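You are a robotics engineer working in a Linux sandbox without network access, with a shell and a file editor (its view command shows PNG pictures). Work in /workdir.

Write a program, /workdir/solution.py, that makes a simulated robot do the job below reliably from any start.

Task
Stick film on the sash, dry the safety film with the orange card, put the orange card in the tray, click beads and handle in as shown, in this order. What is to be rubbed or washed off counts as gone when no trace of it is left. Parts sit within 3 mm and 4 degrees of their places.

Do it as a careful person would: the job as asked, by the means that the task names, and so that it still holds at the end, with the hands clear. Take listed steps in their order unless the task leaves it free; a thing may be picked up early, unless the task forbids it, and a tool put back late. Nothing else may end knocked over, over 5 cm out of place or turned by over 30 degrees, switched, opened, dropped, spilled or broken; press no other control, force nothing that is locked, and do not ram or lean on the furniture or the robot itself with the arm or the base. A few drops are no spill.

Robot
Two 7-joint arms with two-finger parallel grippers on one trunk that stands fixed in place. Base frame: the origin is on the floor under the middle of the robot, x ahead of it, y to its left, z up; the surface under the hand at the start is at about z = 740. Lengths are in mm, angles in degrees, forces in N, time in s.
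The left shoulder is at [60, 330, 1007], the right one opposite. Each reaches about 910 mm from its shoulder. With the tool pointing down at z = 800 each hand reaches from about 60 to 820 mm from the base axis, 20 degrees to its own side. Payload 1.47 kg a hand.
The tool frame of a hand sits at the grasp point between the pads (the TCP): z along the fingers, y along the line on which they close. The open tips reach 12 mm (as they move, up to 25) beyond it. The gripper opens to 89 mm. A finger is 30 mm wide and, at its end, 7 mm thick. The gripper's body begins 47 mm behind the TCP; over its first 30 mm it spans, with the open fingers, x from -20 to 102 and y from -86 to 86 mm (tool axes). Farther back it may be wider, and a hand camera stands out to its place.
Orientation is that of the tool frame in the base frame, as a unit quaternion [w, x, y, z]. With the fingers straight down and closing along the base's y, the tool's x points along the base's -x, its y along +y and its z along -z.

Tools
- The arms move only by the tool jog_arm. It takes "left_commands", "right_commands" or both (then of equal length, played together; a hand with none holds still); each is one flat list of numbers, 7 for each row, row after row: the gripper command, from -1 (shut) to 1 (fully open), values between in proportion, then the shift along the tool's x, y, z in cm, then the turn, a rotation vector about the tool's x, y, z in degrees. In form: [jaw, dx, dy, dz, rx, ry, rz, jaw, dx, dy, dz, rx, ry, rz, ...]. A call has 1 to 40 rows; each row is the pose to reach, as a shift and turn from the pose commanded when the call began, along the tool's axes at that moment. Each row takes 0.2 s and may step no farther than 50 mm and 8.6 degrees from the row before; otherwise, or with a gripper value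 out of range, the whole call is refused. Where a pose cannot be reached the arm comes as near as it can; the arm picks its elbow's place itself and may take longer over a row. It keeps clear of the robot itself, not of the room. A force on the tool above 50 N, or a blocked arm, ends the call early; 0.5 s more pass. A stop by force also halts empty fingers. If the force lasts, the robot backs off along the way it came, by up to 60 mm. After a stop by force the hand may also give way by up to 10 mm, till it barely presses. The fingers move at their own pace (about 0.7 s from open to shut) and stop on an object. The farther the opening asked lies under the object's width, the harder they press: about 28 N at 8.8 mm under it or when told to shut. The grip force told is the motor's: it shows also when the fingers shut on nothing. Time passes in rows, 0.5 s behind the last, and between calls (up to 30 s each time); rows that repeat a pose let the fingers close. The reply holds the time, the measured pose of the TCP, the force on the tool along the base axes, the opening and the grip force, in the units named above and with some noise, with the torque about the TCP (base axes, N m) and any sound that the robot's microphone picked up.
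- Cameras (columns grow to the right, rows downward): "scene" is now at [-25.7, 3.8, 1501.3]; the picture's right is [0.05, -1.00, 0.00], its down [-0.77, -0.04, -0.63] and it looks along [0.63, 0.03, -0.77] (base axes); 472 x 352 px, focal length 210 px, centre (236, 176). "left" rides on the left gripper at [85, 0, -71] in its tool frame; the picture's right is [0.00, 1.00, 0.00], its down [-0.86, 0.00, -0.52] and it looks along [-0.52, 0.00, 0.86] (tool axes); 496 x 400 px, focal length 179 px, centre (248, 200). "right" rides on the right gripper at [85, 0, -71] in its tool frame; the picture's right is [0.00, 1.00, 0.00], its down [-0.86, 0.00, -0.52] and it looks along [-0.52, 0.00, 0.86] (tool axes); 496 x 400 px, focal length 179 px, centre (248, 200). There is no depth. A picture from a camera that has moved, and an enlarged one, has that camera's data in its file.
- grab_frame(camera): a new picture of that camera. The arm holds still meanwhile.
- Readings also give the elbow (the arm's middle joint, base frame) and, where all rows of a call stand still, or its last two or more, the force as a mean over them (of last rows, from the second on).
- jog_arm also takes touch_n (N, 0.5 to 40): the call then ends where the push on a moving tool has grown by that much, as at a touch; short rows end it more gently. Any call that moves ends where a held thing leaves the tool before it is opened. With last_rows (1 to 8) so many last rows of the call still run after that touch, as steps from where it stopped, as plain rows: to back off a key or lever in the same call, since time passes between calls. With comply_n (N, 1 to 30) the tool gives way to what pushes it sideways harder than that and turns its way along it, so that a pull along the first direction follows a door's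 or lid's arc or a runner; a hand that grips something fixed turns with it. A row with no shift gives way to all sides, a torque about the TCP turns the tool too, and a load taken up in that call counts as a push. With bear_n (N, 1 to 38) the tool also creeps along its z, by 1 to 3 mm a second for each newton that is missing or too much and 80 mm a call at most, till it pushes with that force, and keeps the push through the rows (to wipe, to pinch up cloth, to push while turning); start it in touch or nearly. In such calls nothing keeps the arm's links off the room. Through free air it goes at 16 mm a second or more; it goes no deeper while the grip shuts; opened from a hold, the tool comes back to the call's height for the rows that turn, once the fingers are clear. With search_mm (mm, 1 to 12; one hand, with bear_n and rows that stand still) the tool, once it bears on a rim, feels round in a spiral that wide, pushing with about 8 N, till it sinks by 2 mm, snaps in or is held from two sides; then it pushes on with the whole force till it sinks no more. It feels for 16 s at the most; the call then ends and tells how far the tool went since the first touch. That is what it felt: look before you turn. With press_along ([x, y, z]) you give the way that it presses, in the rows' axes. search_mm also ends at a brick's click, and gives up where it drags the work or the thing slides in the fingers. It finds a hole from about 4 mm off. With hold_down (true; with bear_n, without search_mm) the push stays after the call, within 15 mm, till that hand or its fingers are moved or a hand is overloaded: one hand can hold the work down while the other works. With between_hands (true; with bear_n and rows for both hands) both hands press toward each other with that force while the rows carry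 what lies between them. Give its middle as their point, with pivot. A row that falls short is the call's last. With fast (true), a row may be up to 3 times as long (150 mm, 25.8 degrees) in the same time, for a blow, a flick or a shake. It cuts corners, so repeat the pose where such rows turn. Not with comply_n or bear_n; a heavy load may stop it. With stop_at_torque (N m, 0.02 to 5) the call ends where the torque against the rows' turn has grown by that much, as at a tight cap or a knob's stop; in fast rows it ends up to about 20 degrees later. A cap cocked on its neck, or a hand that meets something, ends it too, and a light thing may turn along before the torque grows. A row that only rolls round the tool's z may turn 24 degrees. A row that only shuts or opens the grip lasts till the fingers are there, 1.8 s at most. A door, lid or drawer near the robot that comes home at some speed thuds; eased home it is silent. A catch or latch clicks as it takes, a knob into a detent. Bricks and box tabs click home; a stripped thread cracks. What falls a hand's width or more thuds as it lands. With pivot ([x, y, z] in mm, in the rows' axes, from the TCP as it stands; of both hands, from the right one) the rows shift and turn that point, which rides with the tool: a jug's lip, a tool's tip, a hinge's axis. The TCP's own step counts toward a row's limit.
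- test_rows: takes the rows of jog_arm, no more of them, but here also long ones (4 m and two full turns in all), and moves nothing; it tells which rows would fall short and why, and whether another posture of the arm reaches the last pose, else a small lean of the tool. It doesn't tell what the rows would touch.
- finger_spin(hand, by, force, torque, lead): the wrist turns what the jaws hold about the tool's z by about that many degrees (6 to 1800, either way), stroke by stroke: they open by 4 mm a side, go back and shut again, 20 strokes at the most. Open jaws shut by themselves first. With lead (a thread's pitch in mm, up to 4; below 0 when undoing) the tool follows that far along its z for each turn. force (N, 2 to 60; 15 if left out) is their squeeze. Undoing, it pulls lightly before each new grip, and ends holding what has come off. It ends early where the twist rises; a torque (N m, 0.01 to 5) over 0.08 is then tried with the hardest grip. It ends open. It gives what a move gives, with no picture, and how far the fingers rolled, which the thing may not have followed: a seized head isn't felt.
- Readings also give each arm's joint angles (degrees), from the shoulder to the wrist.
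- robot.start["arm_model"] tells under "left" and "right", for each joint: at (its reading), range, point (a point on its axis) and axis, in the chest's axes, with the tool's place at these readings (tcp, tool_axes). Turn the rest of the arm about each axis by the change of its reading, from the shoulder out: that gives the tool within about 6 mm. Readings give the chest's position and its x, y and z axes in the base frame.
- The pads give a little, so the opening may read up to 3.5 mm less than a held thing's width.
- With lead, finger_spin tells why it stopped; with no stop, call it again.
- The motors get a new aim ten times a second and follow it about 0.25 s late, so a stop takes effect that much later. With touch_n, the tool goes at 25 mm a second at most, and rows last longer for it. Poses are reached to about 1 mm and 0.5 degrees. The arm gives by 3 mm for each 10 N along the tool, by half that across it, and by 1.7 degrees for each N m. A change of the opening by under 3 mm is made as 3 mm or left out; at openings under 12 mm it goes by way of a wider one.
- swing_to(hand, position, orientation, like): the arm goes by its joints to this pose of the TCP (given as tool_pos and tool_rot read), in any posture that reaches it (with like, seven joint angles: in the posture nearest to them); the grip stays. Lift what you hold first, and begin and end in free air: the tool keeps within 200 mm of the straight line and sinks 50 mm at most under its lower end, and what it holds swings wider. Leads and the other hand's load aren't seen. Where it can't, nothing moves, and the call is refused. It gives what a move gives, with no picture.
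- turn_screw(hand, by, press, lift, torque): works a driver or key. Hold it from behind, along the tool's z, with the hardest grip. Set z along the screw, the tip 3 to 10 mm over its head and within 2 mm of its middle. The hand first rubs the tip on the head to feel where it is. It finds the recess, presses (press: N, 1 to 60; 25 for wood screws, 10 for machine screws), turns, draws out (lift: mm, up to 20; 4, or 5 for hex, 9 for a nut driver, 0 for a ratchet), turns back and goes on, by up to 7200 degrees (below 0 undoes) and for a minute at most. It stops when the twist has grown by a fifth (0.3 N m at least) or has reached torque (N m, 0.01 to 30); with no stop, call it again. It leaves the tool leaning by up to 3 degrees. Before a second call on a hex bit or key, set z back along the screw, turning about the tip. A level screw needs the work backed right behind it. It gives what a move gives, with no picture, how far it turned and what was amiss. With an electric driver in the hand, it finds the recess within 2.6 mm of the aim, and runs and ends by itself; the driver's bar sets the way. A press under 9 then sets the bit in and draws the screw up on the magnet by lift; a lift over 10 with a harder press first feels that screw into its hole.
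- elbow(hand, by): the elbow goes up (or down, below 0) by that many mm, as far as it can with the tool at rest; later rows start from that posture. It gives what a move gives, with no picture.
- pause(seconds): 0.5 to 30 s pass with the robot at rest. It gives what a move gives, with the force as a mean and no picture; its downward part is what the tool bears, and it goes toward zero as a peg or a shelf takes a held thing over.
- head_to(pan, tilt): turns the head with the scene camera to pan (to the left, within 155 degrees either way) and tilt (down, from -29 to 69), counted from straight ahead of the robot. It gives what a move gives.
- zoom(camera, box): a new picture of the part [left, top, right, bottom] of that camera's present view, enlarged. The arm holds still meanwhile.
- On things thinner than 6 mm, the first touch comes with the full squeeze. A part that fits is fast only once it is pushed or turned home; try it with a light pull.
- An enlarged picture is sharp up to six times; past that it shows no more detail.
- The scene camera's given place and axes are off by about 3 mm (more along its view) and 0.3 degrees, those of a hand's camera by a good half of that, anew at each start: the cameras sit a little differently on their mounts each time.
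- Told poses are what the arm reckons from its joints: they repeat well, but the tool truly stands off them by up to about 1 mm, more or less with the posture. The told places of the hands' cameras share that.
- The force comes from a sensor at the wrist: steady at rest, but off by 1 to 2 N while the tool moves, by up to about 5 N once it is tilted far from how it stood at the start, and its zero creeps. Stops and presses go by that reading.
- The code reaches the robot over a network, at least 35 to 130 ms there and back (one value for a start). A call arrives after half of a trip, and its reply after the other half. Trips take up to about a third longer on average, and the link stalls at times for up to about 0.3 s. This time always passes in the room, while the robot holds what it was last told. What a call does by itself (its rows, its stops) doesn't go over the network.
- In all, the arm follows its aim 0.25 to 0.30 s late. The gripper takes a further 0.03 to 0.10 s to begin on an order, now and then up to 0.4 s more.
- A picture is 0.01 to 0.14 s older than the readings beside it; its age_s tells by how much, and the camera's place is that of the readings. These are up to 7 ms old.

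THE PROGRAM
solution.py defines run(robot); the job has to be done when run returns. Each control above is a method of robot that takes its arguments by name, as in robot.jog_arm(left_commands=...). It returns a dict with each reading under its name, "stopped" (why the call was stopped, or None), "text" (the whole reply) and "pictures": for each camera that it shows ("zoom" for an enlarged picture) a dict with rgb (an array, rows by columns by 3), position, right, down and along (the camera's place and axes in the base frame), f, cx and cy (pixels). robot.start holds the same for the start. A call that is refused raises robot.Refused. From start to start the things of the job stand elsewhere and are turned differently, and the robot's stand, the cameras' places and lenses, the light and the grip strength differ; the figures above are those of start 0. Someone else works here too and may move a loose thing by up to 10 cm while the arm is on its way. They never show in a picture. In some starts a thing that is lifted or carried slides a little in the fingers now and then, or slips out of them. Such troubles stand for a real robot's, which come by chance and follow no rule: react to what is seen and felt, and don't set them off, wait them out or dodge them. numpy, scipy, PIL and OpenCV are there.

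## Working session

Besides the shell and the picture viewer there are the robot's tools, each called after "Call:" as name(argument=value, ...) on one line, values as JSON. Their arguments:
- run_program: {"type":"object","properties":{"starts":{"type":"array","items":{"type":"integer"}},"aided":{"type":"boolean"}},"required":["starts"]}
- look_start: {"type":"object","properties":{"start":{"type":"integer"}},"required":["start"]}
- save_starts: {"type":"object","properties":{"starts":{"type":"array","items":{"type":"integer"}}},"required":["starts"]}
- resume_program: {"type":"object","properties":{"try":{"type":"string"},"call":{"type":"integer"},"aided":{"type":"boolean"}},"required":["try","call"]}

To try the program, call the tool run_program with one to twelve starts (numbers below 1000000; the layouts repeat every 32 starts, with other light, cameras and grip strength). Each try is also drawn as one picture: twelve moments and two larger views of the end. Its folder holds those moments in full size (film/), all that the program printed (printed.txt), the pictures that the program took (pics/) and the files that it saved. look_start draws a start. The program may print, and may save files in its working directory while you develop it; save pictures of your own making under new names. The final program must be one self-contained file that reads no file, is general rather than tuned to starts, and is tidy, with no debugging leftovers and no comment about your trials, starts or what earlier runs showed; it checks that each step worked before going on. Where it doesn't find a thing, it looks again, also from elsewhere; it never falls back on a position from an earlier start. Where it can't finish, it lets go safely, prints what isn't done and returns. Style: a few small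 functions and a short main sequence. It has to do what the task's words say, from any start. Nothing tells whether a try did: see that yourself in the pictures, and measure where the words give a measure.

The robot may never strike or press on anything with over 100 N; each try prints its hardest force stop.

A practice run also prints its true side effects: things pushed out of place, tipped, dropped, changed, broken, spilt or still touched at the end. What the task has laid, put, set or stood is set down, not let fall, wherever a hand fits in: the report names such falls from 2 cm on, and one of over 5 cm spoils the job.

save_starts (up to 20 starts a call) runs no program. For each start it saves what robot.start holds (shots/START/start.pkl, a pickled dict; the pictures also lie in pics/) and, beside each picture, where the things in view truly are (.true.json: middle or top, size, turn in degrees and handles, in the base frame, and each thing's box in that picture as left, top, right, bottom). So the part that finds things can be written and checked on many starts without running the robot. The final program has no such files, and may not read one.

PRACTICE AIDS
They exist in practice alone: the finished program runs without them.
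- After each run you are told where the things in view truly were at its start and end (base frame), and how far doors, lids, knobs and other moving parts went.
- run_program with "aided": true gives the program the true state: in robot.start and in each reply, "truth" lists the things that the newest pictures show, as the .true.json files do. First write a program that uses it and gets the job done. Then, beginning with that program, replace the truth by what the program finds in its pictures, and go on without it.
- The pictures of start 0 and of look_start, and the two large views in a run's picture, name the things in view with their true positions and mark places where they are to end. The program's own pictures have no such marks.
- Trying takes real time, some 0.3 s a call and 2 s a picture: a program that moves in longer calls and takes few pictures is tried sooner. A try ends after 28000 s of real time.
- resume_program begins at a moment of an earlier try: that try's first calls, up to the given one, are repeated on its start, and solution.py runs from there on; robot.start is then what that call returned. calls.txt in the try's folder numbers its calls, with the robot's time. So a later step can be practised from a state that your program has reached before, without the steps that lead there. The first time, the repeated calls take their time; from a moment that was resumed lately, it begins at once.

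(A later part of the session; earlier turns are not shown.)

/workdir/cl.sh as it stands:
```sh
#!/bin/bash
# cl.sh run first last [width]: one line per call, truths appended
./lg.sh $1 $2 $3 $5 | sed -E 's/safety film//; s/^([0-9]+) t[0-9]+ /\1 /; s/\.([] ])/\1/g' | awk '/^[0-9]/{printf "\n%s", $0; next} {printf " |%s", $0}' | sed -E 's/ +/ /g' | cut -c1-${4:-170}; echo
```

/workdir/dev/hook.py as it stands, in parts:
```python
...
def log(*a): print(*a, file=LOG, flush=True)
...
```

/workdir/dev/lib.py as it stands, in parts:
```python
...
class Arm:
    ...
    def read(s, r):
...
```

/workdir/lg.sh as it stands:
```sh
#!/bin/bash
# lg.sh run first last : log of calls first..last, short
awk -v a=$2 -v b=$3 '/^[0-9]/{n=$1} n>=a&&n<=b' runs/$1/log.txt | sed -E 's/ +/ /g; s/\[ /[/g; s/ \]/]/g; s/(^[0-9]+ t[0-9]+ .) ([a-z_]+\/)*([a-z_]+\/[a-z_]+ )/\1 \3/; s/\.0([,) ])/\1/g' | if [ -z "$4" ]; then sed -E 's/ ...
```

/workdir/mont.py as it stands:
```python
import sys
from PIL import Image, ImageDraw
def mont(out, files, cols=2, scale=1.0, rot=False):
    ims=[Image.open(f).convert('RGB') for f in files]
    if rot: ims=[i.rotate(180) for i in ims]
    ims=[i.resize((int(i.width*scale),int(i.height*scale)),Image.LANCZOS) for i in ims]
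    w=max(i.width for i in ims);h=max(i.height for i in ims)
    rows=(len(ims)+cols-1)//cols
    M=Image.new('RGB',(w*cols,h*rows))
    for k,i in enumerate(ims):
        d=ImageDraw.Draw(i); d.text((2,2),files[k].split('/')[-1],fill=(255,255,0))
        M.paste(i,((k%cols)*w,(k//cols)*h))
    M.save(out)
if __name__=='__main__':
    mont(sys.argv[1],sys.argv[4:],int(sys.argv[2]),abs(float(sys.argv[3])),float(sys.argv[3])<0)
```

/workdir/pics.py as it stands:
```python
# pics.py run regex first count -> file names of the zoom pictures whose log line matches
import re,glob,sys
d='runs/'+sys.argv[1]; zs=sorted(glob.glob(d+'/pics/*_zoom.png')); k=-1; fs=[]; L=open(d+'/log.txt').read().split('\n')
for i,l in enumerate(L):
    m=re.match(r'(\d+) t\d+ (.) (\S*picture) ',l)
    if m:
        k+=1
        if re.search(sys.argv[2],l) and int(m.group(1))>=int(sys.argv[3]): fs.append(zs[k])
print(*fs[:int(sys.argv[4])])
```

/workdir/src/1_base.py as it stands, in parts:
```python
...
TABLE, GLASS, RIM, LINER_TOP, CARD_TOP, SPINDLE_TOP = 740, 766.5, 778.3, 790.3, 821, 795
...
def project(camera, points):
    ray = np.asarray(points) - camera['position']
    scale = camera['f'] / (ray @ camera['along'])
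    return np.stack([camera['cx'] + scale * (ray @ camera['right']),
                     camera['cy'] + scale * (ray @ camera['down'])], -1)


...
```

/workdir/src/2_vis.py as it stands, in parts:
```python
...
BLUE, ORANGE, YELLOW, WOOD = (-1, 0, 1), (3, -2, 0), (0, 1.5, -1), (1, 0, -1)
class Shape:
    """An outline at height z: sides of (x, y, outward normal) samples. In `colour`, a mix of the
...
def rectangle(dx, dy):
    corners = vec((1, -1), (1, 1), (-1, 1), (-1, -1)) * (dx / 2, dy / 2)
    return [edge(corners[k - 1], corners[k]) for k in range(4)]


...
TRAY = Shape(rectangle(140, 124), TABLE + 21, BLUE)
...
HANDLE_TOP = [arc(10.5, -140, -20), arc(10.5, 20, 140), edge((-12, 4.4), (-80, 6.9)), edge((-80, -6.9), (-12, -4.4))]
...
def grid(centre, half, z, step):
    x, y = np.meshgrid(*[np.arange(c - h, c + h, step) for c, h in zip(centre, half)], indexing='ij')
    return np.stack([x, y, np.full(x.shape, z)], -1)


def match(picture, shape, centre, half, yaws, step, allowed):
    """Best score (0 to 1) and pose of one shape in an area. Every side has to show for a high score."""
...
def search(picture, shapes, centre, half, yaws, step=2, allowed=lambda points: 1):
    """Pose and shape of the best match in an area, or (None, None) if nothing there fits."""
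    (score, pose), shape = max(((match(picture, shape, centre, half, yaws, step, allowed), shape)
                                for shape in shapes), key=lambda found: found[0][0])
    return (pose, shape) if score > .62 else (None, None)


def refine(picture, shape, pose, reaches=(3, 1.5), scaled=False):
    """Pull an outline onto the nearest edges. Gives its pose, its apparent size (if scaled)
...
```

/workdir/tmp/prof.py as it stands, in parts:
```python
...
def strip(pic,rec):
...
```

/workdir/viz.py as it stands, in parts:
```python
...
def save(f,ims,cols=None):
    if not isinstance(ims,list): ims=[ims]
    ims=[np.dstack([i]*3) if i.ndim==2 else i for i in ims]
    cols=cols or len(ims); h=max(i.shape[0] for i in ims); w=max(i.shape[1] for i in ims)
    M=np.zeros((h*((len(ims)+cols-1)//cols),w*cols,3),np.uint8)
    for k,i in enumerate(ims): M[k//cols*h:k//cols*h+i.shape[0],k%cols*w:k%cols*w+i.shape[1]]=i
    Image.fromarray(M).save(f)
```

View /workdir/start0/pics/000_scene.png

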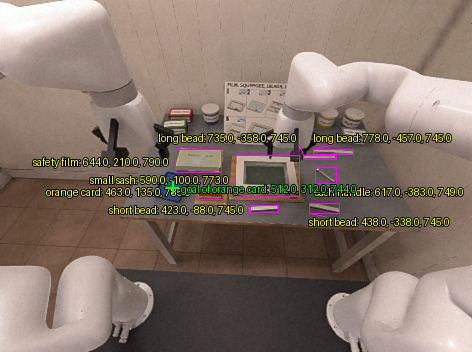

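```bash
cd /workdir && cat runs/045_start9/printed.txt; diff <(cat src/*.py) runs/045_start9/solution.py | head -90; ./cl.sh 045_start9 1 400 150 | grep -n "seat_bead\|push_home" | head -60
```

```text
At 312 s: the bead did not click in.
GAVE UP stopped (right hand): the held thing left the tool; the commanded pose is now the measured one
865a866,947
> 
> def arms(robot):
>     if 'left' not in robot.start.get('pictures', {}):
>         robot.start['pictures'] = {h: robot.grab_frame(camera=h)['pictures'][h] for h in ('left', 'right')}
>     readings = dict(robot.start)
>     return Arm(robot, 'left', readings), Arm(robot, 'right', readings)
> def truth(arm, name):
>     return [t for t in arm.readings.get('truth', []) if t['name'] == name]
> def begin(robot):
>     left, right = arms(robot)
>     locate_sash(left, right); left.park()
>     return left, right
> def run(robot):
>     left, right = begin(robot)
>     attempt(left, right, 3, lambda: fit_bead(left, right, LONG, 64.5, 0, -90, -1))
>     attempt(left, right, 3, lambda: fit_bead(left, right, LONG, -64.5, 0, -90, 1))
>     attempt(left, right, 3, lambda: fit_bead(left, right, SHORT, 0, 94.5, 0, -1))
>     HANDLE[0].flips, HANDLE[0].rolls = (0,), (180,)
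>     handle, lie = pick(right, 'handle', HANDLE, range(0, 360, 4))
>     turn_upright(left, right, handle, lie, 95, ((TIP - 3) * UP, down(0)))
>     spot = on(right.sash, -30, -430, 768)
>     set_down(right, spot, down(-90))
>     right.look_down(spot - 28 * UP, 410, (230, 280))
>     right.swing(spot + 130 * UP, down(-90)); right.go(spot + 65 * UP); right.grip(60); right.picture(spot - 14 * UP, (40, 120))
>     part, lie = pick(right, 'bead', BEADS[SHORT], range(0, 180, 2))
>     part[2] += 180 * (rz(part[2])[:, 0] @ right.R[:, 0] < 0)
>     globals()['brightness'] = (lambda f: lambda *a: -f(*a))(brightness)
>     turn_upright(left, right, part, lie, SHORT / 2, (20 * UP, down(0)))
>     spot = on(right.sash, 100, -300, 770)
>     set_down(right, spot, down(0))
>     right.look_down(on(right.sash, -40, -300, 750), 410, (230, 280))
>     right.swing(spot + 130 * UP, down(0)); right.go(spot + 65 * UP); right.grip(60); right.picture(spot - 14 * UP, (85, 40))
> 
> import sys, time
> LOG = open('log.txt', 'w')
> def log(*a): print(*a, file=LOG, flush=True)
> _call = Arm.call
> LAST = set()
> def call(self, tool, **kw):
>     who = [f.name for f in __import__('traceback').extract_stack()[-6:-1] if f.name not in ('run', 'call', 'jog', 'attempt', '<module>', '_run_code', '_run_module_as_main', 'go_', 'w_', '<lambda>')]
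>     call.n += 1
>     r = _call(self, tool, **kw)
>     o = {k[0]: v for k, v in kw.items() if k in ('touch_n', 'bear_n', 'search_mm')}
>     stop = (r['stopped'] or '')
>     stop = 'TOUCH' if 'as much as was asked' in stop else stop[:200]
>     log(call.n, 't%.0f' % self.readings['time_s'], self.hand[0], '/'.join(who), o or '', self.p.round(1), 'F', self.reading('contact_force').round().astype(int), 'gap', self.gap, 'q', self.reading('joint angles').round().astype(int), r.get('heard') or '', stop)
>     for t in r.get('truth', []):
>         if t['name'] in ('safety film', 'orange card', 'long bead', 'short bead', 'sash handle', 'tray'):
>             key = (t['name'], tuple(t.get('centre', t.get('top'))), t['yaw'], t.get('tilt'), tuple(t.get('foot_top_z', ())))
>             if key not in LAST:
>                 LAST.add(key); log('      T', *key, 'rel', (self.R.T @ (vec(*key[1]) - self.p)).round())
>     return r
> call.n = 0
> Arm.call = call
> _match = match
> def match(picture, shape, *a):
>     r = _match(picture, shape, *a); log('      match %.2f' % r[0], r[1].round(1), shape.z); return r
> _refine = refine
> def refine(*a, **k):
>     r = _refine(*a, **k); log('      refine', r[0].round(2), round(r[1], 4), round(r[2], 2)); return r
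> np.set_printoptions(suppress=True, linewidth=200)
> _run = run
> def run(robot):
>     try: _run(robot)
>     except Failed as e: print('GAVE UP', e)
> def _wrap(n):
>     g = globals(); f = g[n]
>     def w_(*a, **k):
>         r = f(*a, **k); log('      ' + n.upper(), np.round(r, 2)); return r
>     g[n] = w_
> for n in ('brightness', 'film_offset', 'wet_area'): _wrap(n)
> _Finit = Failed.__init__
> def _fi(self, *a): _Finit(self, *a); log('      FAILED', *a)
> Failed.__init__ = _fi
> 
> _go = Arm.go
> def go_(self, p, R=None, step=35):
>     R = self.R if R is None else R
>     _go(self, p, R, step)
>     e, a = np.linalg.norm(self.p - p), np.degrees(np.linalg.norm(cv2.Rodrigues(R.T @ self.R)[0]))
>     if e > 4 or a > 2.5: log('      SHORT %.1f mm %.1f deg' % (e, a))
> Arm.go = go_
57:56 r seat_bead/swing [640.9 -3 898.7] F [0 1 0] gap 10.8 | T long bead (639, 1, 876) 115 0 (865, 886) rel [-1 0 23]
58:57 r seat_bead/go [641.6 -4.7 828.4] F [0 0 0] gap 10.8 | T long bead (640, -1, 806) 115 0 (795, 816) rel [-0 -0 23]
59:58 r seat_bead/feel {'t': 3} [641.3 -4.4 799.3] F [0 0 0] gap 10.8 TOUCH | T long bead (640, -1, 776) 115 0 (766, 787) rel [0 -0 24]
63:62 r seat_bead/go [689.9 -4.4 800.8] F [0 2 0] gap 10.8 | T long bead (690, -1, 779) 90 0 (769, 789) rel [0 -0 22]
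67:66 r seat_bead/feel {'t': 3} [703.9 -4 807.6] F [-2 -1 1] gap 10.8 | T long bead (704, 0, 779) 90 0 (769, 789) rel [1 -0 29]
68:67 r seat_bead/feel {'t': 3} [704.1 -4 807.5] F [0 -1 0] gap 10.8 TOUCH
69:68 r push_home/press {'b': 22} [705 -3.6 807.1] F [-12 -7 22] gap 10.8 | T long bead (705, 1, 778) 90 0 (768, 788) rel [0 -0 29]
70:69 r push_home/press {'b': 30} [704.7 -3.9 806.1] F [-17 -10 30] gap 10.8 snap | T long bead (705, 1, 777) 90 0 (767, 788) rel [-0 -0 30]
71:70 r push_home/grip [704.6 -3.9 806.2] F [1 0 0] gap 18.8 | T long bead (705, 1, 777) 90 0 (767, 787) rel [-0 -1 30]
110:109 r seat_bead/swing [639.5 -1.5 897] F [0 0 0] gap 10.8 | T long bead (639, -1, 875) -65 0 (865, 885) rel [-1 0 22]
111:110 r seat_bead/go [640 0.9 826.5] F [0 0 1] gap 10.8 | T long bead (640, 2, 805) -65 1 (794, 816) rel [-1 -0 22]
112:111 r seat_bead/feel {'t': 3} [639.7 -0.6 798.8] F [0 0 1] gap 10.8 TOUCH | T long bead (639, 1, 777) -65 0 (766, 787) rel [-2 -0 22]
116:115 r seat_bead/go [588.3 -0.4 798.6] F [0 0 0] gap 10.8 | T long bead (588, 1, 778) -90 1 (768, 789) rel [-2 0 21] | T long bead (705, 0, 777) 90 0 (
120:119 r seat_bead/feel {'t': 3} [575.8 -0.6 806.4] F [0 -1 3] gap 10.8 TOUCH | T long bead (576, 1, 779) -90 0 (768, 789) rel [-2 -0 27] | T long bead (
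121:120 r seat_bead/feel {'t': 3} [575.8 -0.7 806.1] F [0 -1 1] gap 10.8 TOUCH | T long bead (576, 1, 779) -90 0 (769, 789) rel [-2 -0 27]
122:121 r push_home/press {'b': 22} [576.9 -0.7 805.8] F [-8 -6 22] gap 10.8 | T long bead (577, 1, 778) -90 0 (768, 788) rel [-2 -0 28]
123:122 r push_home/press {'b': 30} [576.1 -0.9 804.9] F [-14 -10 30] gap 10.8 snap | T long bead (576, 1, 777) -90 0 (767, 788) rel [-2 0 28] | T long be
124:123 r push_home/grip [576.2 -1.2 805.5] F [1 0 2] gap 18.8 | T long bead (576, 1, 777) -90 0 (767, 787) rel [-2 0 29]
181:180 r seat_bead/swing [638.2 -0.8 897.8] F [0 0 0] gap 10.8 | T short bead (638, -1, 876) -65 0 (866, 887) rel [-2 0 22]
182:181 r seat_bead/go [638.1 -2.3 826.8] F [0 0 0] gap 10.8 | T short bead (638, -2, 806) -65 0 (795, 816) rel [-1 -0 21]
183:182 r seat_bead/feel {'t': 3} [638.6 -1.1 797.9] F [0 0 1] gap 10.8 TOUCH | T short bead (638, -1, 777) -65 0 (766, 787) rel [-2 -0 21]
187:186 r seat_bead/go [638.6 78.4 799.6] F [3 -1 0] gap 10.8 | T long bead (575, 1, 777) -90 0 (767, 788) rel [-65 77 18] | T short bead (639, 79, 779) -
191:190 r seat_bead/feel {'t': 3} [638.6 87.6 805.3] F [1 1 0] gap 11.2 TOUCH | T short bead (639, 88, 778) -90 0 (767, 788) rel [-1 -1 27]
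192:191 r seat_bead/feel {'t': 3} [638.6 86.8 804.5] F [1 0 1] gap 10.8 TOUCH | T short bead (639, 87, 777) -90 0 (766, 787) rel [-2 -0 27]
193:192 r push_home/press {'b': 22} [640 88.2 804.2] F [-7 -5 22] gap 10.8 | T short bead (640, 89, 776) -90 0 (766, 786) rel [-2 -1 28] | T long bead (70
194:193 r push_home/press {'b': 30} [640.1 88.5 804.2] F [-12 -9 30] gap 10.8 
195:194 r push_home/press {'b': 2} [638.6 87.3 804.7] F [2 1 2] gap 10.8 | T short bead (639, 87, 777) -90 1 (766, 787) rel [-2 0 28]
196:195 r push_home/feel {'t': 6} [638.8 86.2 814.3] F [3 0 -1] gap 10.8 | T short bead (639, 86, 787) -90 1 (776, 797) rel [-2 0 27] | FAILED the bead di
247:246 r seat_bead/swing [638 -0.9 897.6] F [0 0 0] gap 10.8 | T short bead (639, 0, 873) -65 0 (862, 883) rel [-0 -0 25]
248:247 r seat_bead/go [637.9 -1.2 827.3] F [0 0 1] gap 10.8 | T short bead (639, 0, 802) -65 0 (792, 813) rel [-0 -1 25]
249:248 r seat_bead/feel {'t': 3} [638.2 -1.5 801.5] F [0 0 1] gap 10.8 TOUCH | T short bead (640, -1, 777) -65 0 (766, 787) rel [0 0 25]
253:252 r seat_bead/go [637.3 79.4 799.4] F [0 0 0] gap 10.8 | T short bead (639, 80, 779) -90 0 (768, 789) rel [0 -1 20]
257:256 r seat_bead/feel {'t': 3} [637.8 91.9 805.3] F [2 1 1] gap 11.2 TOUCH | T short bead (639, 92, 777) -90 0 (766, 787) rel [-1 -0 28]
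258:257 r seat_bead/feel {'t': 3} [637.9 91.6 805.2] F [1 0 1] gap 11.2 TOUCH
259:258 r push_home/press {'b': 22} [638.8 94.2 805.6] F [-7 -4 23] gap 10.8 snap | T short bead (640, 94, 777) -90 0 (767, 787) rel [-1 0 29]
260:259 r push_home/grip [638.7 94.4 805.6] F [0 0 1] gap 18.8 | T short bead (639, 95, 777) -90 0 (767, 787) rel [-2 -0 29]
```

```bash
cd /workdir && ls runs | tail -22 | tr '\n' ' '; F=""; for r in 044_start44 044_start45 044_start46; do F="$F $(python3 pics.py $r 'stow_card/(picture|look_down)' 0 2)"; done; echo $F; python3 mont.py tmp/m.png 2 0.6 $F
```

```text
042_start9 043_start10 043_start2 043_start4 043_start5 043_start6 043_start7 043_start8 043_start9 044_start32 044_start34 044_start36 044_start38 044_start39 044_start40 044_start42 044_start43 044_start44 044_start45 044_start46 044_start47 045_start9 runs/044_start44/pics/153_zoom.png runs/044_start44/pics/165_zoom.png runs/044_start45/pics/153_zoom.png runs/044_start45/pics/165_zoom.png runs/044_start46/pics/145_zoom.png runs/044_start46/pics/157_zoom.png
```

View /workdir/tmp/m.png

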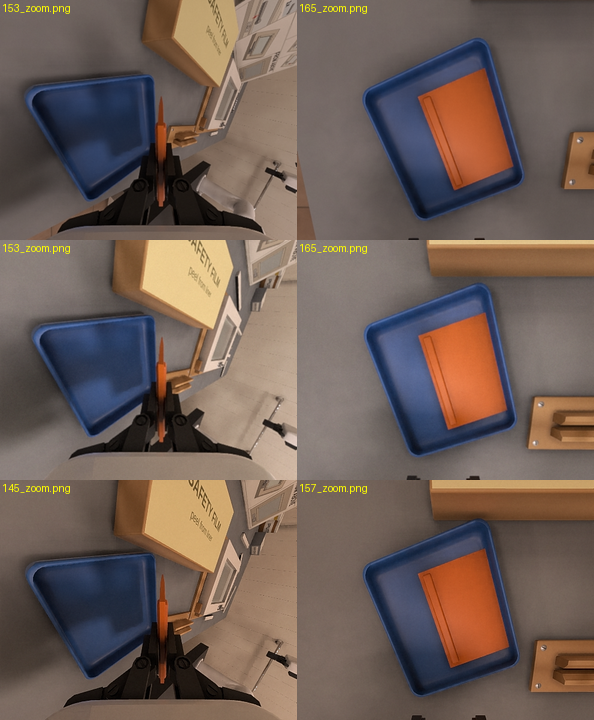

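```bash
cd /workdir && cat viz.py | head -40; cat runs/044_start44/pics/153_zoom.json; ./cl.sh 044_start44 140 168 220
```

```text
import json,numpy as np,cv2,glob
from PIL import Image
exec(open('/workdir/dev/lib.py').read())
np.set_printoptions(precision=2,suppress=True,linewidth=160)
def load(f):
    c=json.load(open(f[:-4]+'.json')); c={k:(np.array(v) if isinstance(v,list) else v) for k,v in c.items()}
    c['rgb']=np.array(Image.open(f).convert('RGB')); return c
def ortho(c,xr,yr,z,s=2.,grid=10):
    xs=np.arange(xr[1],xr[0],-1/s); ys=np.arange(yr[1],yr[0],-1/s)
    X,Y=np.meshgrid(xs,ys,indexing='ij')
    uv=(project(c,np.stack([X,Y,0*X+z],-1))-.5).astype(np.float32)
    im=cv2.remap(c['rgb'],uv[...,0],uv[...,1],cv2.INTER_CUBIC)
    if grid:
        for x in range(int(np.ceil(xr[0]/grid)*grid),int(xr[1]),grid):
            r=int(round((xr[1]-x)*s)); im[min(r,im.shape[0]-1),::4]=(0,255,255); cv2.putText(im,str(x),(0,r-1),0,.35,(255,255,0))
        for y in range(int(np.ceil(yr[0]/grid)*grid),int(yr[1]),grid):
            r=int(round((yr[1]-y)*s)); im[::4,min(r,im.shape[1]-1)]=(0,255,255)
            if y%(2*grid)==0: cv2.putText(im,str(y),(r,10),0,.35,(255,255,0))
    return im
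def save(f,ims,cols=None):
    if not isinstance(ims,list): ims=[ims]
    ims=[np.dstack([i]*3) if i.ndim==2 else i for i in ims]
    cols=cols or len(ims); h=max(i.shape[0] for i in ims); w=max(i.shape[1] for i in ims)
    M=np.zeros((h*((len(ims)+cols-1)//cols),w*cols,3),np.uint8)
    for k,i in enumerate(ims): M[k//cols*h:k//cols*h+i.shape[0],k%cols*w:k%cols*w+i.shape[1]]=i
    Image.fromarray(M).save(f)
{"position": [538.5, 470.9, 881.5], "right": [0.2425, -0.6224, 0.7442], "down": [-0.9385, 0.044, 0.3426], "along": [-0.2459, -0.7815, -0.5733], "f": 194.2, "cx": 268.8, "cy": 216.8, "age_s": 0.111}
140 l rise/go [413.5 384.5 934.1] F [0 0 -1] gap 25.6 
141 l park/swing [299.6 450 1050.1] F [0 -1 -1] gap 25.6 
142 r look_from/swing [481.2 -348.9 1073] F [0 0 0] gap 0 
143 r look_from/go [480.4 -350.2 1073] F [0 0 0] gap 0 
144 r look_down/picture [480.4 -350.2 1073] F [0 0 0] gap 0 | match 0.83 [559.2 -329.5 10] 750 | match 0.58 [559.2 -329.5 12] 759
145 r hover/grip [480.4 -350.4 1073] F [0 0 0] gap 60.5 
146 r hover/swing [559.4 -329.8 896] F [0 0 0] gap 60.5 
147 r hover/go [559.9 -328.9 831.6] F [0 0 0] gap 60.5 
148 r hover/picture [559.9 -328.9 831.6] F [0 0 0] gap 60.5 | match 0.87 [558.7 -330 10] 750 | match 0.28 [557.2 -330 11] 759 | refine [559.71 -330.33 10.17] 1 1.0
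149 r pick/grip [559.6 -328.9 831.4] F [0 0 0] gap 29.1 
150 r pick/go [559.7 -330.6 790.8] F [0 0 0] gap 29.1 
151 r pick/feel {'t': 3} [559.7 -329.8 765.7] F [0 0 0] gap 29.1 
152 r pick/grip [559.6 -330 765.5] F [0 0 0] gap 20 | T long bead (561, -330, 746) -170 90 (740, 751) rel [1 0 19]
153 r rise/go [558.3 -329.8 795.5] F [0 0 0] gap 20 | T long bead (560, -330, 776) -170 90 (770, 781) rel [2 0 19]
154 r rise/go [559 -330.8 910.3] F [0 0 -1] gap 20 | T long bead (561, -331, 890) -170 90 (885, 896) rel [2 1 20]
155 r turn_upright/swing [470.1 -319.3 950.2] F [0 0 -1] gap 20 | T long bead (470, -321, 930) 90 90 (925, 936) rel [2 0 20]
156 r turn_upright/go [470.4 -319.3 950.3] F [0 0 0] gap 20 | T long bead (471, -321, 930) 90 90 (925, 936) rel [2 -1 20]
157 l turn_upright/grip [300 450.2 1049.8] F [0 -1 -1] gap 49.6 
158 l turn_upright/swing [469.4 -131 959.6] F [-4 0 3] gap 49.6 | T long bead (471, -321, 930) 90 90 (924, 936) rel [30 2 190]
159 l turn_upright/go [471.4 -180.8 930.3] F [-4 1 2] gap 49.6 | T long bead (471, -321, 930) 90 90 (924, 935) rel [0 -0 140]
160 l turn_upright/feel {'t': 3} [469.7 -220.9 929.7] F [-5 1 2] gap 49.6 
161 l turn_upright/grip [470.3 -220.7 930.1] F [-3 0 2] gap 20 | T long bead (470, -321, 930) 90 90 (924, 936) rel [0 -1 100]
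162 r turn_upright/grip [470.1 -319.4 949.8] F [0 0 0] gap 49.9 | T long bead (469, -321, 930) 90 90 (924, 936) rel [2 1 20]
163 r turn_upright/go [470 -319.5 985] F [0 0 0] gap 49.9 | T long bead (469, -321, 930) 90 90 (924, 935) rel [2 1 55]
164 r turn_upright/go [470.3 -319.2 993.5] F [0 0 0] gap 49.9 
165 l roll/go [469.6 -220.6 929.9] F [-4 1 2] gap 20 
166 l roll/go [470.7 -221.8 930.4] F [-5 1 2] gap 20 | T long bead (471, -322, 931) 90 0 (920, 941) rel [0 1 100]
167 r darkest/picture [470.3 -319.4 993.3] F [0 0 0] gap 49.9 | DARKEST 3.53
168 l roll/go [469.6 -220 929.6] F [-4 0 3] gap 20 | T long bead (469, -321, 929) 90 90 (923, 935) rel [0 -1 101]
```

```bash
cd /workdir && cat > off.py <<'E'
import json,glob,re,sys,numpy as np,cv2
from PIL import Image
exec(''.join(open(f).read() for f in sorted(glob.glob('/workdir/src/*.py'))))
np.set_printoptions(precision=2,suppress=True,linewidth=160)
def load(f):
    c=json.load(open(f[:-4]+'.json')); c={k:(np.array(v) if isinstance(v,list) else v) for k,v in c.items()}
    c['rgb']=np.array(Image.open(f).convert('RGB')); return c
def zooms(run, rx_):
    d='runs/'+run; zs=sorted(glob.glob(d+'/pics/*_zoom.png')); k=-1; out=[]; L=open(d+'/log.txt').read().split('\n')
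    for i,l in enumerate(L):
        m=re.match(r'(\d+) t\d+ (.) (\S*picture) ',l)
        if m:
            k+=1
            if re.search(rx_,l) and k<len(zs):
                j=i+1
                while j<len(L) and L[j].startswith(' '): j+=1
                out.append((zs[k],L[i:j]))
    return out
def nums(s): return np.array([float(x) for x in re.findall(r'-?\d+\.?\d*',s)])
ALL=lambda p:1
E
cat > t1.py <<'E'
from off import *
CARD_FLAT=Shape(rectangle(100,72),TABLE+8,ORANGE)
for run in sorted(x.split('/')[1] for x in glob.glob('runs/044*')):
    z=zooms(run,'stow_card/inspect|inspect/look_down')
    zz=zooms(run,'stow_card/(picture|look_down)')
    if len(zz)<2: continue
    tr=[l for f,ls in zooms(run,'stow_card') for l in ls if 'refine' in l]
    tray=nums(tr[-1])[:3]
    a,b=load(zz[0][0]),load(zz[1][0])
    s,p=match(a,TRAY,tray,(30,30),tray[2]+np.arange(-6,7),2,ALL)
    print(run,tray,'relook %.2f'%s,p-tray,refine(a,TRAY,p)[0]-tray,end=' ')
    s,p=match(b,CARD_FLAT,tray,(40,40),tray[2]+np.arange(-30,31,3),2,ALL)
    print('card %.2f'%s,p-tray)
E
python3 t1.py; python3 - <<'E'
from off import *
for f,ls in zooms('045_start9','.')[-12:]: print(f,re.sub(r' q \[.*?\]','',ls[0])[:90],[l.strip() for l in ls[1:]][:4])
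E
```

```text
044_start34 [510.59 432.38 -10.61] relook 0.84 [ 0.  0. -2.] [ 1.92 -0.39 -0.05] card 0.96 [ -4. -22.   0.]
044_start36 [507.78 372.25 -24.41] relook 0.83 [ 2.  2. -4.] [ 2.68  1.52 -0.28] card 0.96 [ -8. -20.   0.]
044_start38 [523.92 434.18   5.68] relook 0.82 [ 0.  4. -2.] [ 1.66  3.4  -0.76] card 0.96 [  2. -20.   0.]
044_start39 [409.88 277.55  -5.91] relook 0.82 [2. 0. 0.] [ 0.14 -1.19 -0.47] card 0.95 [ -6. -20.   0.]
044_start40 [544.95 327.52   5.87] relook 0.81 [ 0.  2. -2.] [0.32 0.56 0.22] card 0.97 [  0. -22.   0.]
044_start42 [460.58 248.35   8.88] relook 0.84 [ 0.  4. -3.] [ 1.03  2.65 -0.  ] card 0.96 [  2. -22.   0.]
044_start43 [452.47 337.21  -8.7 ] relook 0.80 [-2.  0.  1.] [-2.1  -1.73  1.81] card 0.96 [ -8. -24.   0.]
044_start44 [481.29 384.4   21.52] relook 0.83 [-2.  2. -3.] [-0.71  1.76  0.17] card 0.96 [  6. -22.   0.]
044_start45 [555.72 251.7   17.74] relook 0.78 [ 0. -2. -3.] [-1.55 -2.57 -0.51] card 0.94 [  2. -22.   0.]
044_start46 [510.48 303.04  19.01] relook 0.84 [ 0. -2. -1.] [ 0.94 -0.33  0.25] card 0.96 [  6. -22.   0.]
044_start47 [554.27 269.32  25.9 ] relook 0.83 [ 0.  2. -3.] [-0.63  0.65  0.28] card 0.96 [ 10. -18.   0.]
runs/045_start9/pics/204_zoom.png 171 t268 r fit_bead/turn_upright/brightness/picture  [ 469.7 -269.1  986.1] F [0 0 1] gap  ['T short bead (467.0, -270.0, 930.0) -3.0 180 (919.0, 940.0) rel [-3.  3. 56.]', 'BRIGHTNESS 4.52']
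runs/045_start9/pics/249_zoom.png 211 t343 r fit_bead/pick/survey/look_down/picture  [ 531.3 -300.  1073.4] F [0 0 0] gap 30 ['match 0.88 [ 705.5 -310.6  128. ] 750', 'match 0.83 [ 783.5 -330.6  100. ] 759']
runs/045_start9/pics/253_zoom.png 215 t348 r fit_bead/pick/hover/picture  [ 706.  -310.   832.6] F [0 0 1] gap 60.0   ['match 0.94 [ 705.5 -311.6  127. ] 750', 'match 0.34 [ 704.5 -310.6  131. ] 759', 'refine [ 705.73 -311.6   127.4 ] 1.0 1.0']
runs/045_start9/pics/273_zoom.png 234 t375 r fit_bead/turn_upright/brightness/picture  [ 470.3 -269.6  986.9] F [0 0 1] gap  ['T short bead (469.0, -270.0, 929.0) -180.0 0 (919.0, 939.0) rel [-4.  1. 58.]', 'BRIGHTNESS 4.9']
runs/045_start9/pics/277_zoom.png 237 t382 r fit_bead/turn_upright/brightness/picture  [ 470.3 -269.6  986.9] F [0 0 1] gap  ['BRIGHTNESS 4.56']
runs/045_start9/pics/307_zoom.png 265 t429 r pick/survey/look_down/picture  [ 531.2 -300.5 1072.9] F [0 0 0] gap 19.2   ['match 0.84 [ 469.5 -266.6  256. ] 754.4', 'match 0.78 [ 775.5 -282.6  104. ] 754', 'match 0.81 [ 775.5 -282.6  100. ] 754']
runs/045_start9/pics/311_zoom.png 269 t435 r pick/hover/picture  [ 469.  -266.5  832. ] F [0 0 0] gap 60.0   ['match 0.92 [ 469.5 -266.6  258. ] 754.4', 'match 0.58 [ 469.5 -264.6  261. ] 754', 'match 0.67 [ 470.5 -266.6  257. ] 754', 'refine [ 469.8  -266.86  258.81] 1.0 1.0']
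runs/045_start9/pics/332_zoom.png 289 t465 r turn_upright/brightness/picture  [ 469.9 -270.9  985.7] F [0 0 1] gap 49.6   ['BRIGHTNESS 5.06']
runs/045_start9/pics/349_zoom.png 305 t497 r look_down/picture  [ 540.3 -430.8 1062.9] F [0 0 1] gap 29.6   []
runs/045_start9/pics/354_zoom.png 309 t502 r picture  [ 609.1 -431.   832.9] F [0 0 1] gap 59.6   []
runs/045_start9/pics/359_zoom.png 314 t507 r pick/survey/look_down/picture  [ 531.  -301.3 1072.8] F [0 0 1] gap 59.6   ['match 0.72 [ 783.5 -330.6   98. ] 750', 'match 0.82 [ 783.5 -330.6  100. ] 759']
runs/045_start9/pics/363_zoom.png 318 t512 r pick/hover/picture  [ 773.9 -330.9  836.7] F [0 0 0] gap 59.6   ['match 0.15 [ 781.5 -321.6   94. ] 750', 'match 0.88 [ 782.5 -331.6  100. ] 759', 'refine [ 782.81 -332.64  100.28] 1.0 0.95']
```

```bash
cd /workdir && cat > t1.py <<'E'
from off import *
up=[l for f,ls in zooms('045_start9','.') for l in ls if 'handle' in l]; print(up[-3:])
import subprocess; print(subprocess.run("grep 'sash handle' runs/045_start9/log.txt | tail -3",shell=True,capture_output=True,text=True).stdout)
SOCKET=[side*(1,1,-1,-1) for side in rectangle(7,7)]
for f,c in (('354',(610,-430,-90)),('349',(610,-430,-90)),('311',(469.8,-266.9,258.8))):
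    a=load(f'runs/045_start9/pics/{f}_zoom.png')
    for z in (752,754.4,757):
        for nm,sides in (('top',HANDLE_TOP),('top+sock',HANDLE_TOP+SOCKET)):
            sh=Shape(sides,z); s,p=match(a,sh,c,(20,20),c[2]+np.arange(-8,9),1 if f!='349' else 2,ALL); print(f,z,nm,'%.2f'%s,p,refine(a,sh,p))
a=load('runs/045_start9/pics/354_zoom.png')
pts=grid((610,-400),(30,70),757,.2); px=(project(a,pts)-.5).astype(np.float32)
Image.fromarray(cv2.remap(a['rgb'],px[...,0],px[...,1],cv2.INTER_CUBIC)).save('tmp/m.png')
E
python3 t1.py
```

```text
[]
      T sash handle (609.0, -388.0, 750.0) -90.0 179 (740.0, 760.0) rel [-43.   0.  23.]
      T sash handle (611.0, -388.0, 750.0) -90.0 179 (740.0, 760.0) rel [-43.  -0.  23.]
      T sash handle (610.0, -388.0, 747.0) -90.0 176 (734.0, 759.0) rel [-44.   1.  25.]

354 752 top 0.95 [ 611. -427.  -89.] (array([ 611.03, -426.95,  -89.19]), np.float64(1.0), np.float64(0.92))
354 752 top+sock 0.92 [ 611. -426.  -90.] (array([ 610.89, -426.44,  -89.32]), np.float64(1.0), np.float64(0.9848484848484849))
354 754.4 top 0.95 [ 611. -428.  -89.] (array([ 611.02, -428.12,  -89.16]), np.float64(1.0), np.float64(1.0))
354 754.4 top+sock 0.93 [ 611. -428.  -90.] (array([ 610.86, -427.86,  -89.34]), np.float64(1.0), np.float64(1.0))
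354 757 top 0.95 [ 611. -430.  -89.] (array([ 610.83, -429.5 ,  -89.34]), np.float64(1.0), np.float64(1.0))
354 757 top+sock 0.91 [ 611. -430.  -90.] (array([ 610.8 , -429.39,  -89.36]), np.float64(1.0), np.float64(1.0))
349 752 top 0.92 [ 610. -430.  -90.] (array([ 610.85, -430.74,  -89.58]), np.float64(1.0), np.float64(0.94))
349 752 top+sock 0.86 [ 610. -430.  -90.] (array([ 610.74, -430.11,  -89.7 ]), np.float64(1.0), np.float64(1.0))
349 754.4 top 0.92 [ 610. -430.  -90.] (array([ 610.87, -430.68,  -89.55]), np.float64(1.0), np.float64(0.96))
349 754.4 top+sock 0.86 [ 610. -430.  -90.] (array([ 610.73, -430.07,  -89.71]), np.float64(1.0), np.float64(1.0))
349 757 top 0.92 [ 610. -430.  -90.] (array([ 610.84, -430.62,  -89.56]), np.float64(1.0), np.float64(0.98))
349 757 top+sock 0.86 [ 610. -430.  -90.] (array([ 610.73, -430.05,  -89.69]), np.float64(1.0), np.float64(1.0))
311 752 top 0.92 [ 470.8 -265.9  258.8] (array([ 470.41, -265.8 ,  258.78]), np.float64(1.0), np.float64(1.0))
311 752 top+sock 0.13 [ 459.8 -273.9  250.8] (array([ 463.2 , -275.38,  253.61]), np.float64(1.0), np.float64(0.3181818181818182))
311 754.4 top 0.92 [ 469.8 -266.9  258.8] (array([ 470.1 , -267.08,  258.8 ]), np.float64(1.0), np.float64(1.0))
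311 754.4 top+sock 0.13 [ 459.8 -274.9  250.8] (array([ 462.85, -276.3 ,  253.66]), np.float64(1.0), np.float64(0.3484848484848485))
311 757 top 0.92 [ 469.8 -268.9  258.8] (array([ 469.75, -268.47,  258.81]), np.float64(1.0), np.float64(1.0))
311 757 top+sock 0.13 [ 473.8 -260.9  260.8] (array([ 474.25, -260.01,  261.82]), np.float64(1.0), np.float64(0.45454545454545453))
```

View /workdir/tmp/m.png

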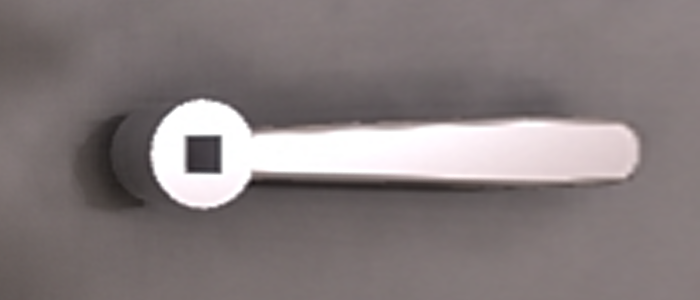

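```bash
cd /workdir && cat > t1.py <<'E'
from off import *
import collections
S=collections.defaultdict(list)
for run in sorted(x.split('/')[1] for x in glob.glob('runs/04[2-5]*')):
    for f,ls in zooms(run,'survey|hover/picture|inspect'):
        sc=[(float(l.split()[1]),l.split()[-1]) for l in ls if 'match' in l]
        if sc:
            kind=re.search('survey|hover|inspect',ls[0]).group(0)
            S[kind,len(sc),sc[0][1]].append(max(sc)[0])
for k,v in sorted(S.items()): print(k,len(v),sorted(v)[:22])
E
python3 t1.py
```

```text
('hover', 1, '754.4') 12 [0.54, 0.55, 0.75, 0.76, 0.78, 0.8, 0.81, 0.88, 0.89, 0.89, 0.89, 0.91]
('hover', 2, '750') 79 [0.21, 0.21, 0.34, 0.34, 0.35, 0.38, 0.39, 0.41, 0.41, 0.44, 0.49, 0.72, 0.72, 0.76, 0.82, 0.84, 0.84, 0.85, 0.85, 0.85, 0.86, 0.86]
('hover', 2, '759') 2 [0.87, 0.88]
('hover', 3, '754.4') 1 [0.92]
('inspect', 1, '761') 18 [0.78, 0.78, 0.78, 0.78, 0.79, 0.8, 0.8, 0.8, 0.8, 0.81, 0.81, 0.81, 0.82, 0.83, 0.84, 0.84, 0.84, 0.84]
('inspect', 1, '790.3') 24 [0.75, 0.76, 0.77, 0.78, 0.79, 0.8, 0.8, 0.8, 0.8, 0.8, 0.81, 0.81, 0.81, 0.81, 0.81, 0.81, 0.81, 0.81, 0.82, 0.82, 0.82, 0.82]
('inspect', 1, '819') 18 [0.84, 0.86, 0.86, 0.86, 0.86, 0.86, 0.86, 0.86, 0.87, 0.87, 0.87, 0.88, 0.89, 0.89, 0.89, 0.89, 0.89, 0.9]
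('survey', 1, '749') 18 [0.7, 0.73, 0.74, 0.74, 0.74, 0.75, 0.75, 0.75, 0.75, 0.76, 0.76, 0.76, 0.76, 0.76, 0.76, 0.77, 0.77, 0.77]
('survey', 1, '754.4') 17 [0.3, 0.35, 0.35, 0.37, 0.44, 0.74, 0.75, 0.76, 0.77, 0.77, 0.77, 0.77, 0.79, 0.8, 0.81, 0.84, 0.84]
('survey', 1, '761') 18 [0.84, 0.87, 0.87, 0.87, 0.87, 0.87, 0.87, 0.88, 0.88, 0.88, 0.88, 0.88, 0.88, 0.88, 0.88, 0.88, 0.89, 0.89]
('survey', 1, '790.3') 24 [0.77, 0.77, 0.78, 0.78, 0.78, 0.78, 0.78, 0.78, 0.78, 0.79, 0.79, 0.79, 0.79, 0.79, 0.79, 0.79, 0.79, 0.79, 0.79, 0.79, 0.79, 0.79]
('survey', 2, '750') 307 [0.25, 0.26, 0.29, 0.29, 0.32, 0.32, 0.32, 0.33, 0.33, 0.34, 0.34, 0.34, 0.34, 0.34, 0.34, 0.34, 0.34, 0.35, 0.35, 0.35, 0.36, 0.37]
('survey', 3, '754.4') 1 [0.84]
```

```bash
cd /workdir && cat > t1.py <<'E'
from off import *
import collections
for run in sorted(x.split('/')[1] for x in glob.glob('runs/04[2-5]*')):
    for f,ls in zooms(run,'survey|hover/picture'):
        sc=[(float(l.split()[1]),l.strip()) for l in ls if 'match' in l]
        kind=re.search('survey|hover',ls[0]).group(0)
        if sc and ((len(sc)==2 and .6<max(sc)[0]<.78 and kind=='survey') or (kind=='hover' and max(sc)[0]<.78)):
            print(run[4:],f[-12:-9],kind,max(sc)[1][5:],end=' | ')
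    print()
E
python3 t1.py | grep . | cut -c1-900
```

```text
start1 307 survey  0.77 [ 441.1 -120.8   90. ] 759 | 
start3 208 survey  0.71 [ 678.3 -411.2   68. ] 750 | start3 387 hover  0.55 [ 436.3 -381.7  193. ] 754.4 | start3 401 hover  0.54 [ 436.3 -381.7  193. ] 754.4 | 
start8 221 survey  0.67 [ 814.7 -238.5   96. ] 750 | 
start34 352 survey  0.62 [ 613.3 -156.3    2. ] 759 | 
start36 378 survey  0.62 [ 615.6 -205.4    2. ] 759 | start36 401 survey  0.61 [ 615.6 -205.4    2. ] 759 | 
start38 315 hover  0.76 [ 506.1 -260.4  113. ] 759 | start38 374 hover  0.72 [ 506.1 -258.9  113. ] 759 | start38 432 hover  0.72 [ 506.6 -258.9  113. ] 759 | 
start39 322 survey  0.61 [ 629.8 -271.7    0. ] 750 | start39 345 survey  0.61 [ 627.8 -271.7    0. ] 750 | start39 368 survey  0.61 [ 627.8 -271.7    0. ] 750 | 
start40 464 hover  0.76 [ 868.8 -388.3   77. ] 754.4 | start40 483 hover  0.75 [ 867.8 -388.8   70. ] 754.4 | 
start42 303 survey  0.62 [ 441.1 -447.9  148. ] 750 | start42 327 survey  0.67 [ 401.1 -423.9  148. ] 750 | start42 331 hover  0.44 [ 418.6 -436.4  151. ] 759 | start42 350 survey  0.64 [ 403.1 -423.9  148. ] 750 | start42 354 hover  0.34 [ 399.6 -422.9  148. ] 750 | start42 373 survey  0.64 [ 441.1 -447.9  148. ] 750 | start42 377 hover  0.34 [ 439.1 -448.4  149. ] 750 | 
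start44 231 survey  0.75 [ 793.1 -403.2  170. ] 750 | start44 347 survey  0.61 [ 611.1 -205.2    2. ] 759 | 
start45 299 survey  0.65 [ 494.9 -497.4   16. ] 750 | start45 303 hover  0.35 [ 488.4 -500.9   14. ] 750 | start45 313 survey  0.69 [ 492.9 -499.4   16. ] 750 | start45 317 hover  0.38 [ 492.4 -498.4   15. ] 750 | start45 326 survey  0.70 [ 492.9 -497.4   16. ] 750 | start45 331 hover  0.39 [ 492.4 -499.4   14. ] 750 | start45 340 survey  0.67 [ 492.9 -499.4   16. ] 750 | start45 344 hover  0.41 [ 493.9 -496.9   18. ] 759 | start45 354 survey  0.64 [ 492.9 -497.4   14. ] 750 | start45 358 hover  0.41 [ 495.4 -497.9   18. ] 759 | start45 367 survey  0.67 [ 492.9 -499.4   16. ] 750 | start45 371 hover  0.49 [ 493.9 -498.4   15. ] 759 | 
start47 399 survey  0.61 [ 937.9 -631.6   82. ] 750 | start47 422 survey  0.64 [ 937.9 -631.6   82. ] 750 | start47 426 hover  0.21 [ 949.4 -644.1   84. ] 759 | start47 450 survey  0.64 [ 937.9 -631.6   82. ] 750 | start47 454 hover  0.21 [ 917.9 -618.6   74. ] 750 | start47 499 survey  0.61 [ 937.9 -631.6   82. ] 750 | 
```

```bash
cd /workdir && python3 mont.py tmp/m.png 3 0.75 runs/044_start42/pics/{327,331}_zoom.png runs/044_start38/pics/315_zoom.png runs/044_start45/pics/{313,317}_zoom.png runs/043_start8/pics/221_zoom.png; grep -h "T .* bead" runs/044_start42/log.txt | tail -3; grep -h "T .* bead" runs/044_start45/log.txt | tail -3
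```

```text
      T long bead (491.0, -348.0, 893.0) 176.0 180 (883.0, 903.0) rel [ 2.  0. 27.]
      T long bead (492.0, -347.0, 750.0) 176.0 180 (740.0, 760.0) rel [ 2.  0. 27.]
      T long bead (493.0, -347.0, 750.0) 176.0 180 (740.0, 760.0) rel [ 1.  0. 27.]
      T long bead (705.0, -151.0, 777.0) 90.0 0 (767.0, 787.0) rel [-0.  1. 29.]
      T long bead (705.0, -151.0, 777.0) 90.0 1 (767.0, 787.0) rel [-0.  1. 29.]
      T long bead (705.0, -150.0, 777.0) 90.0 0 (767.0, 787.0) rel [-1.  1. 30.]
```

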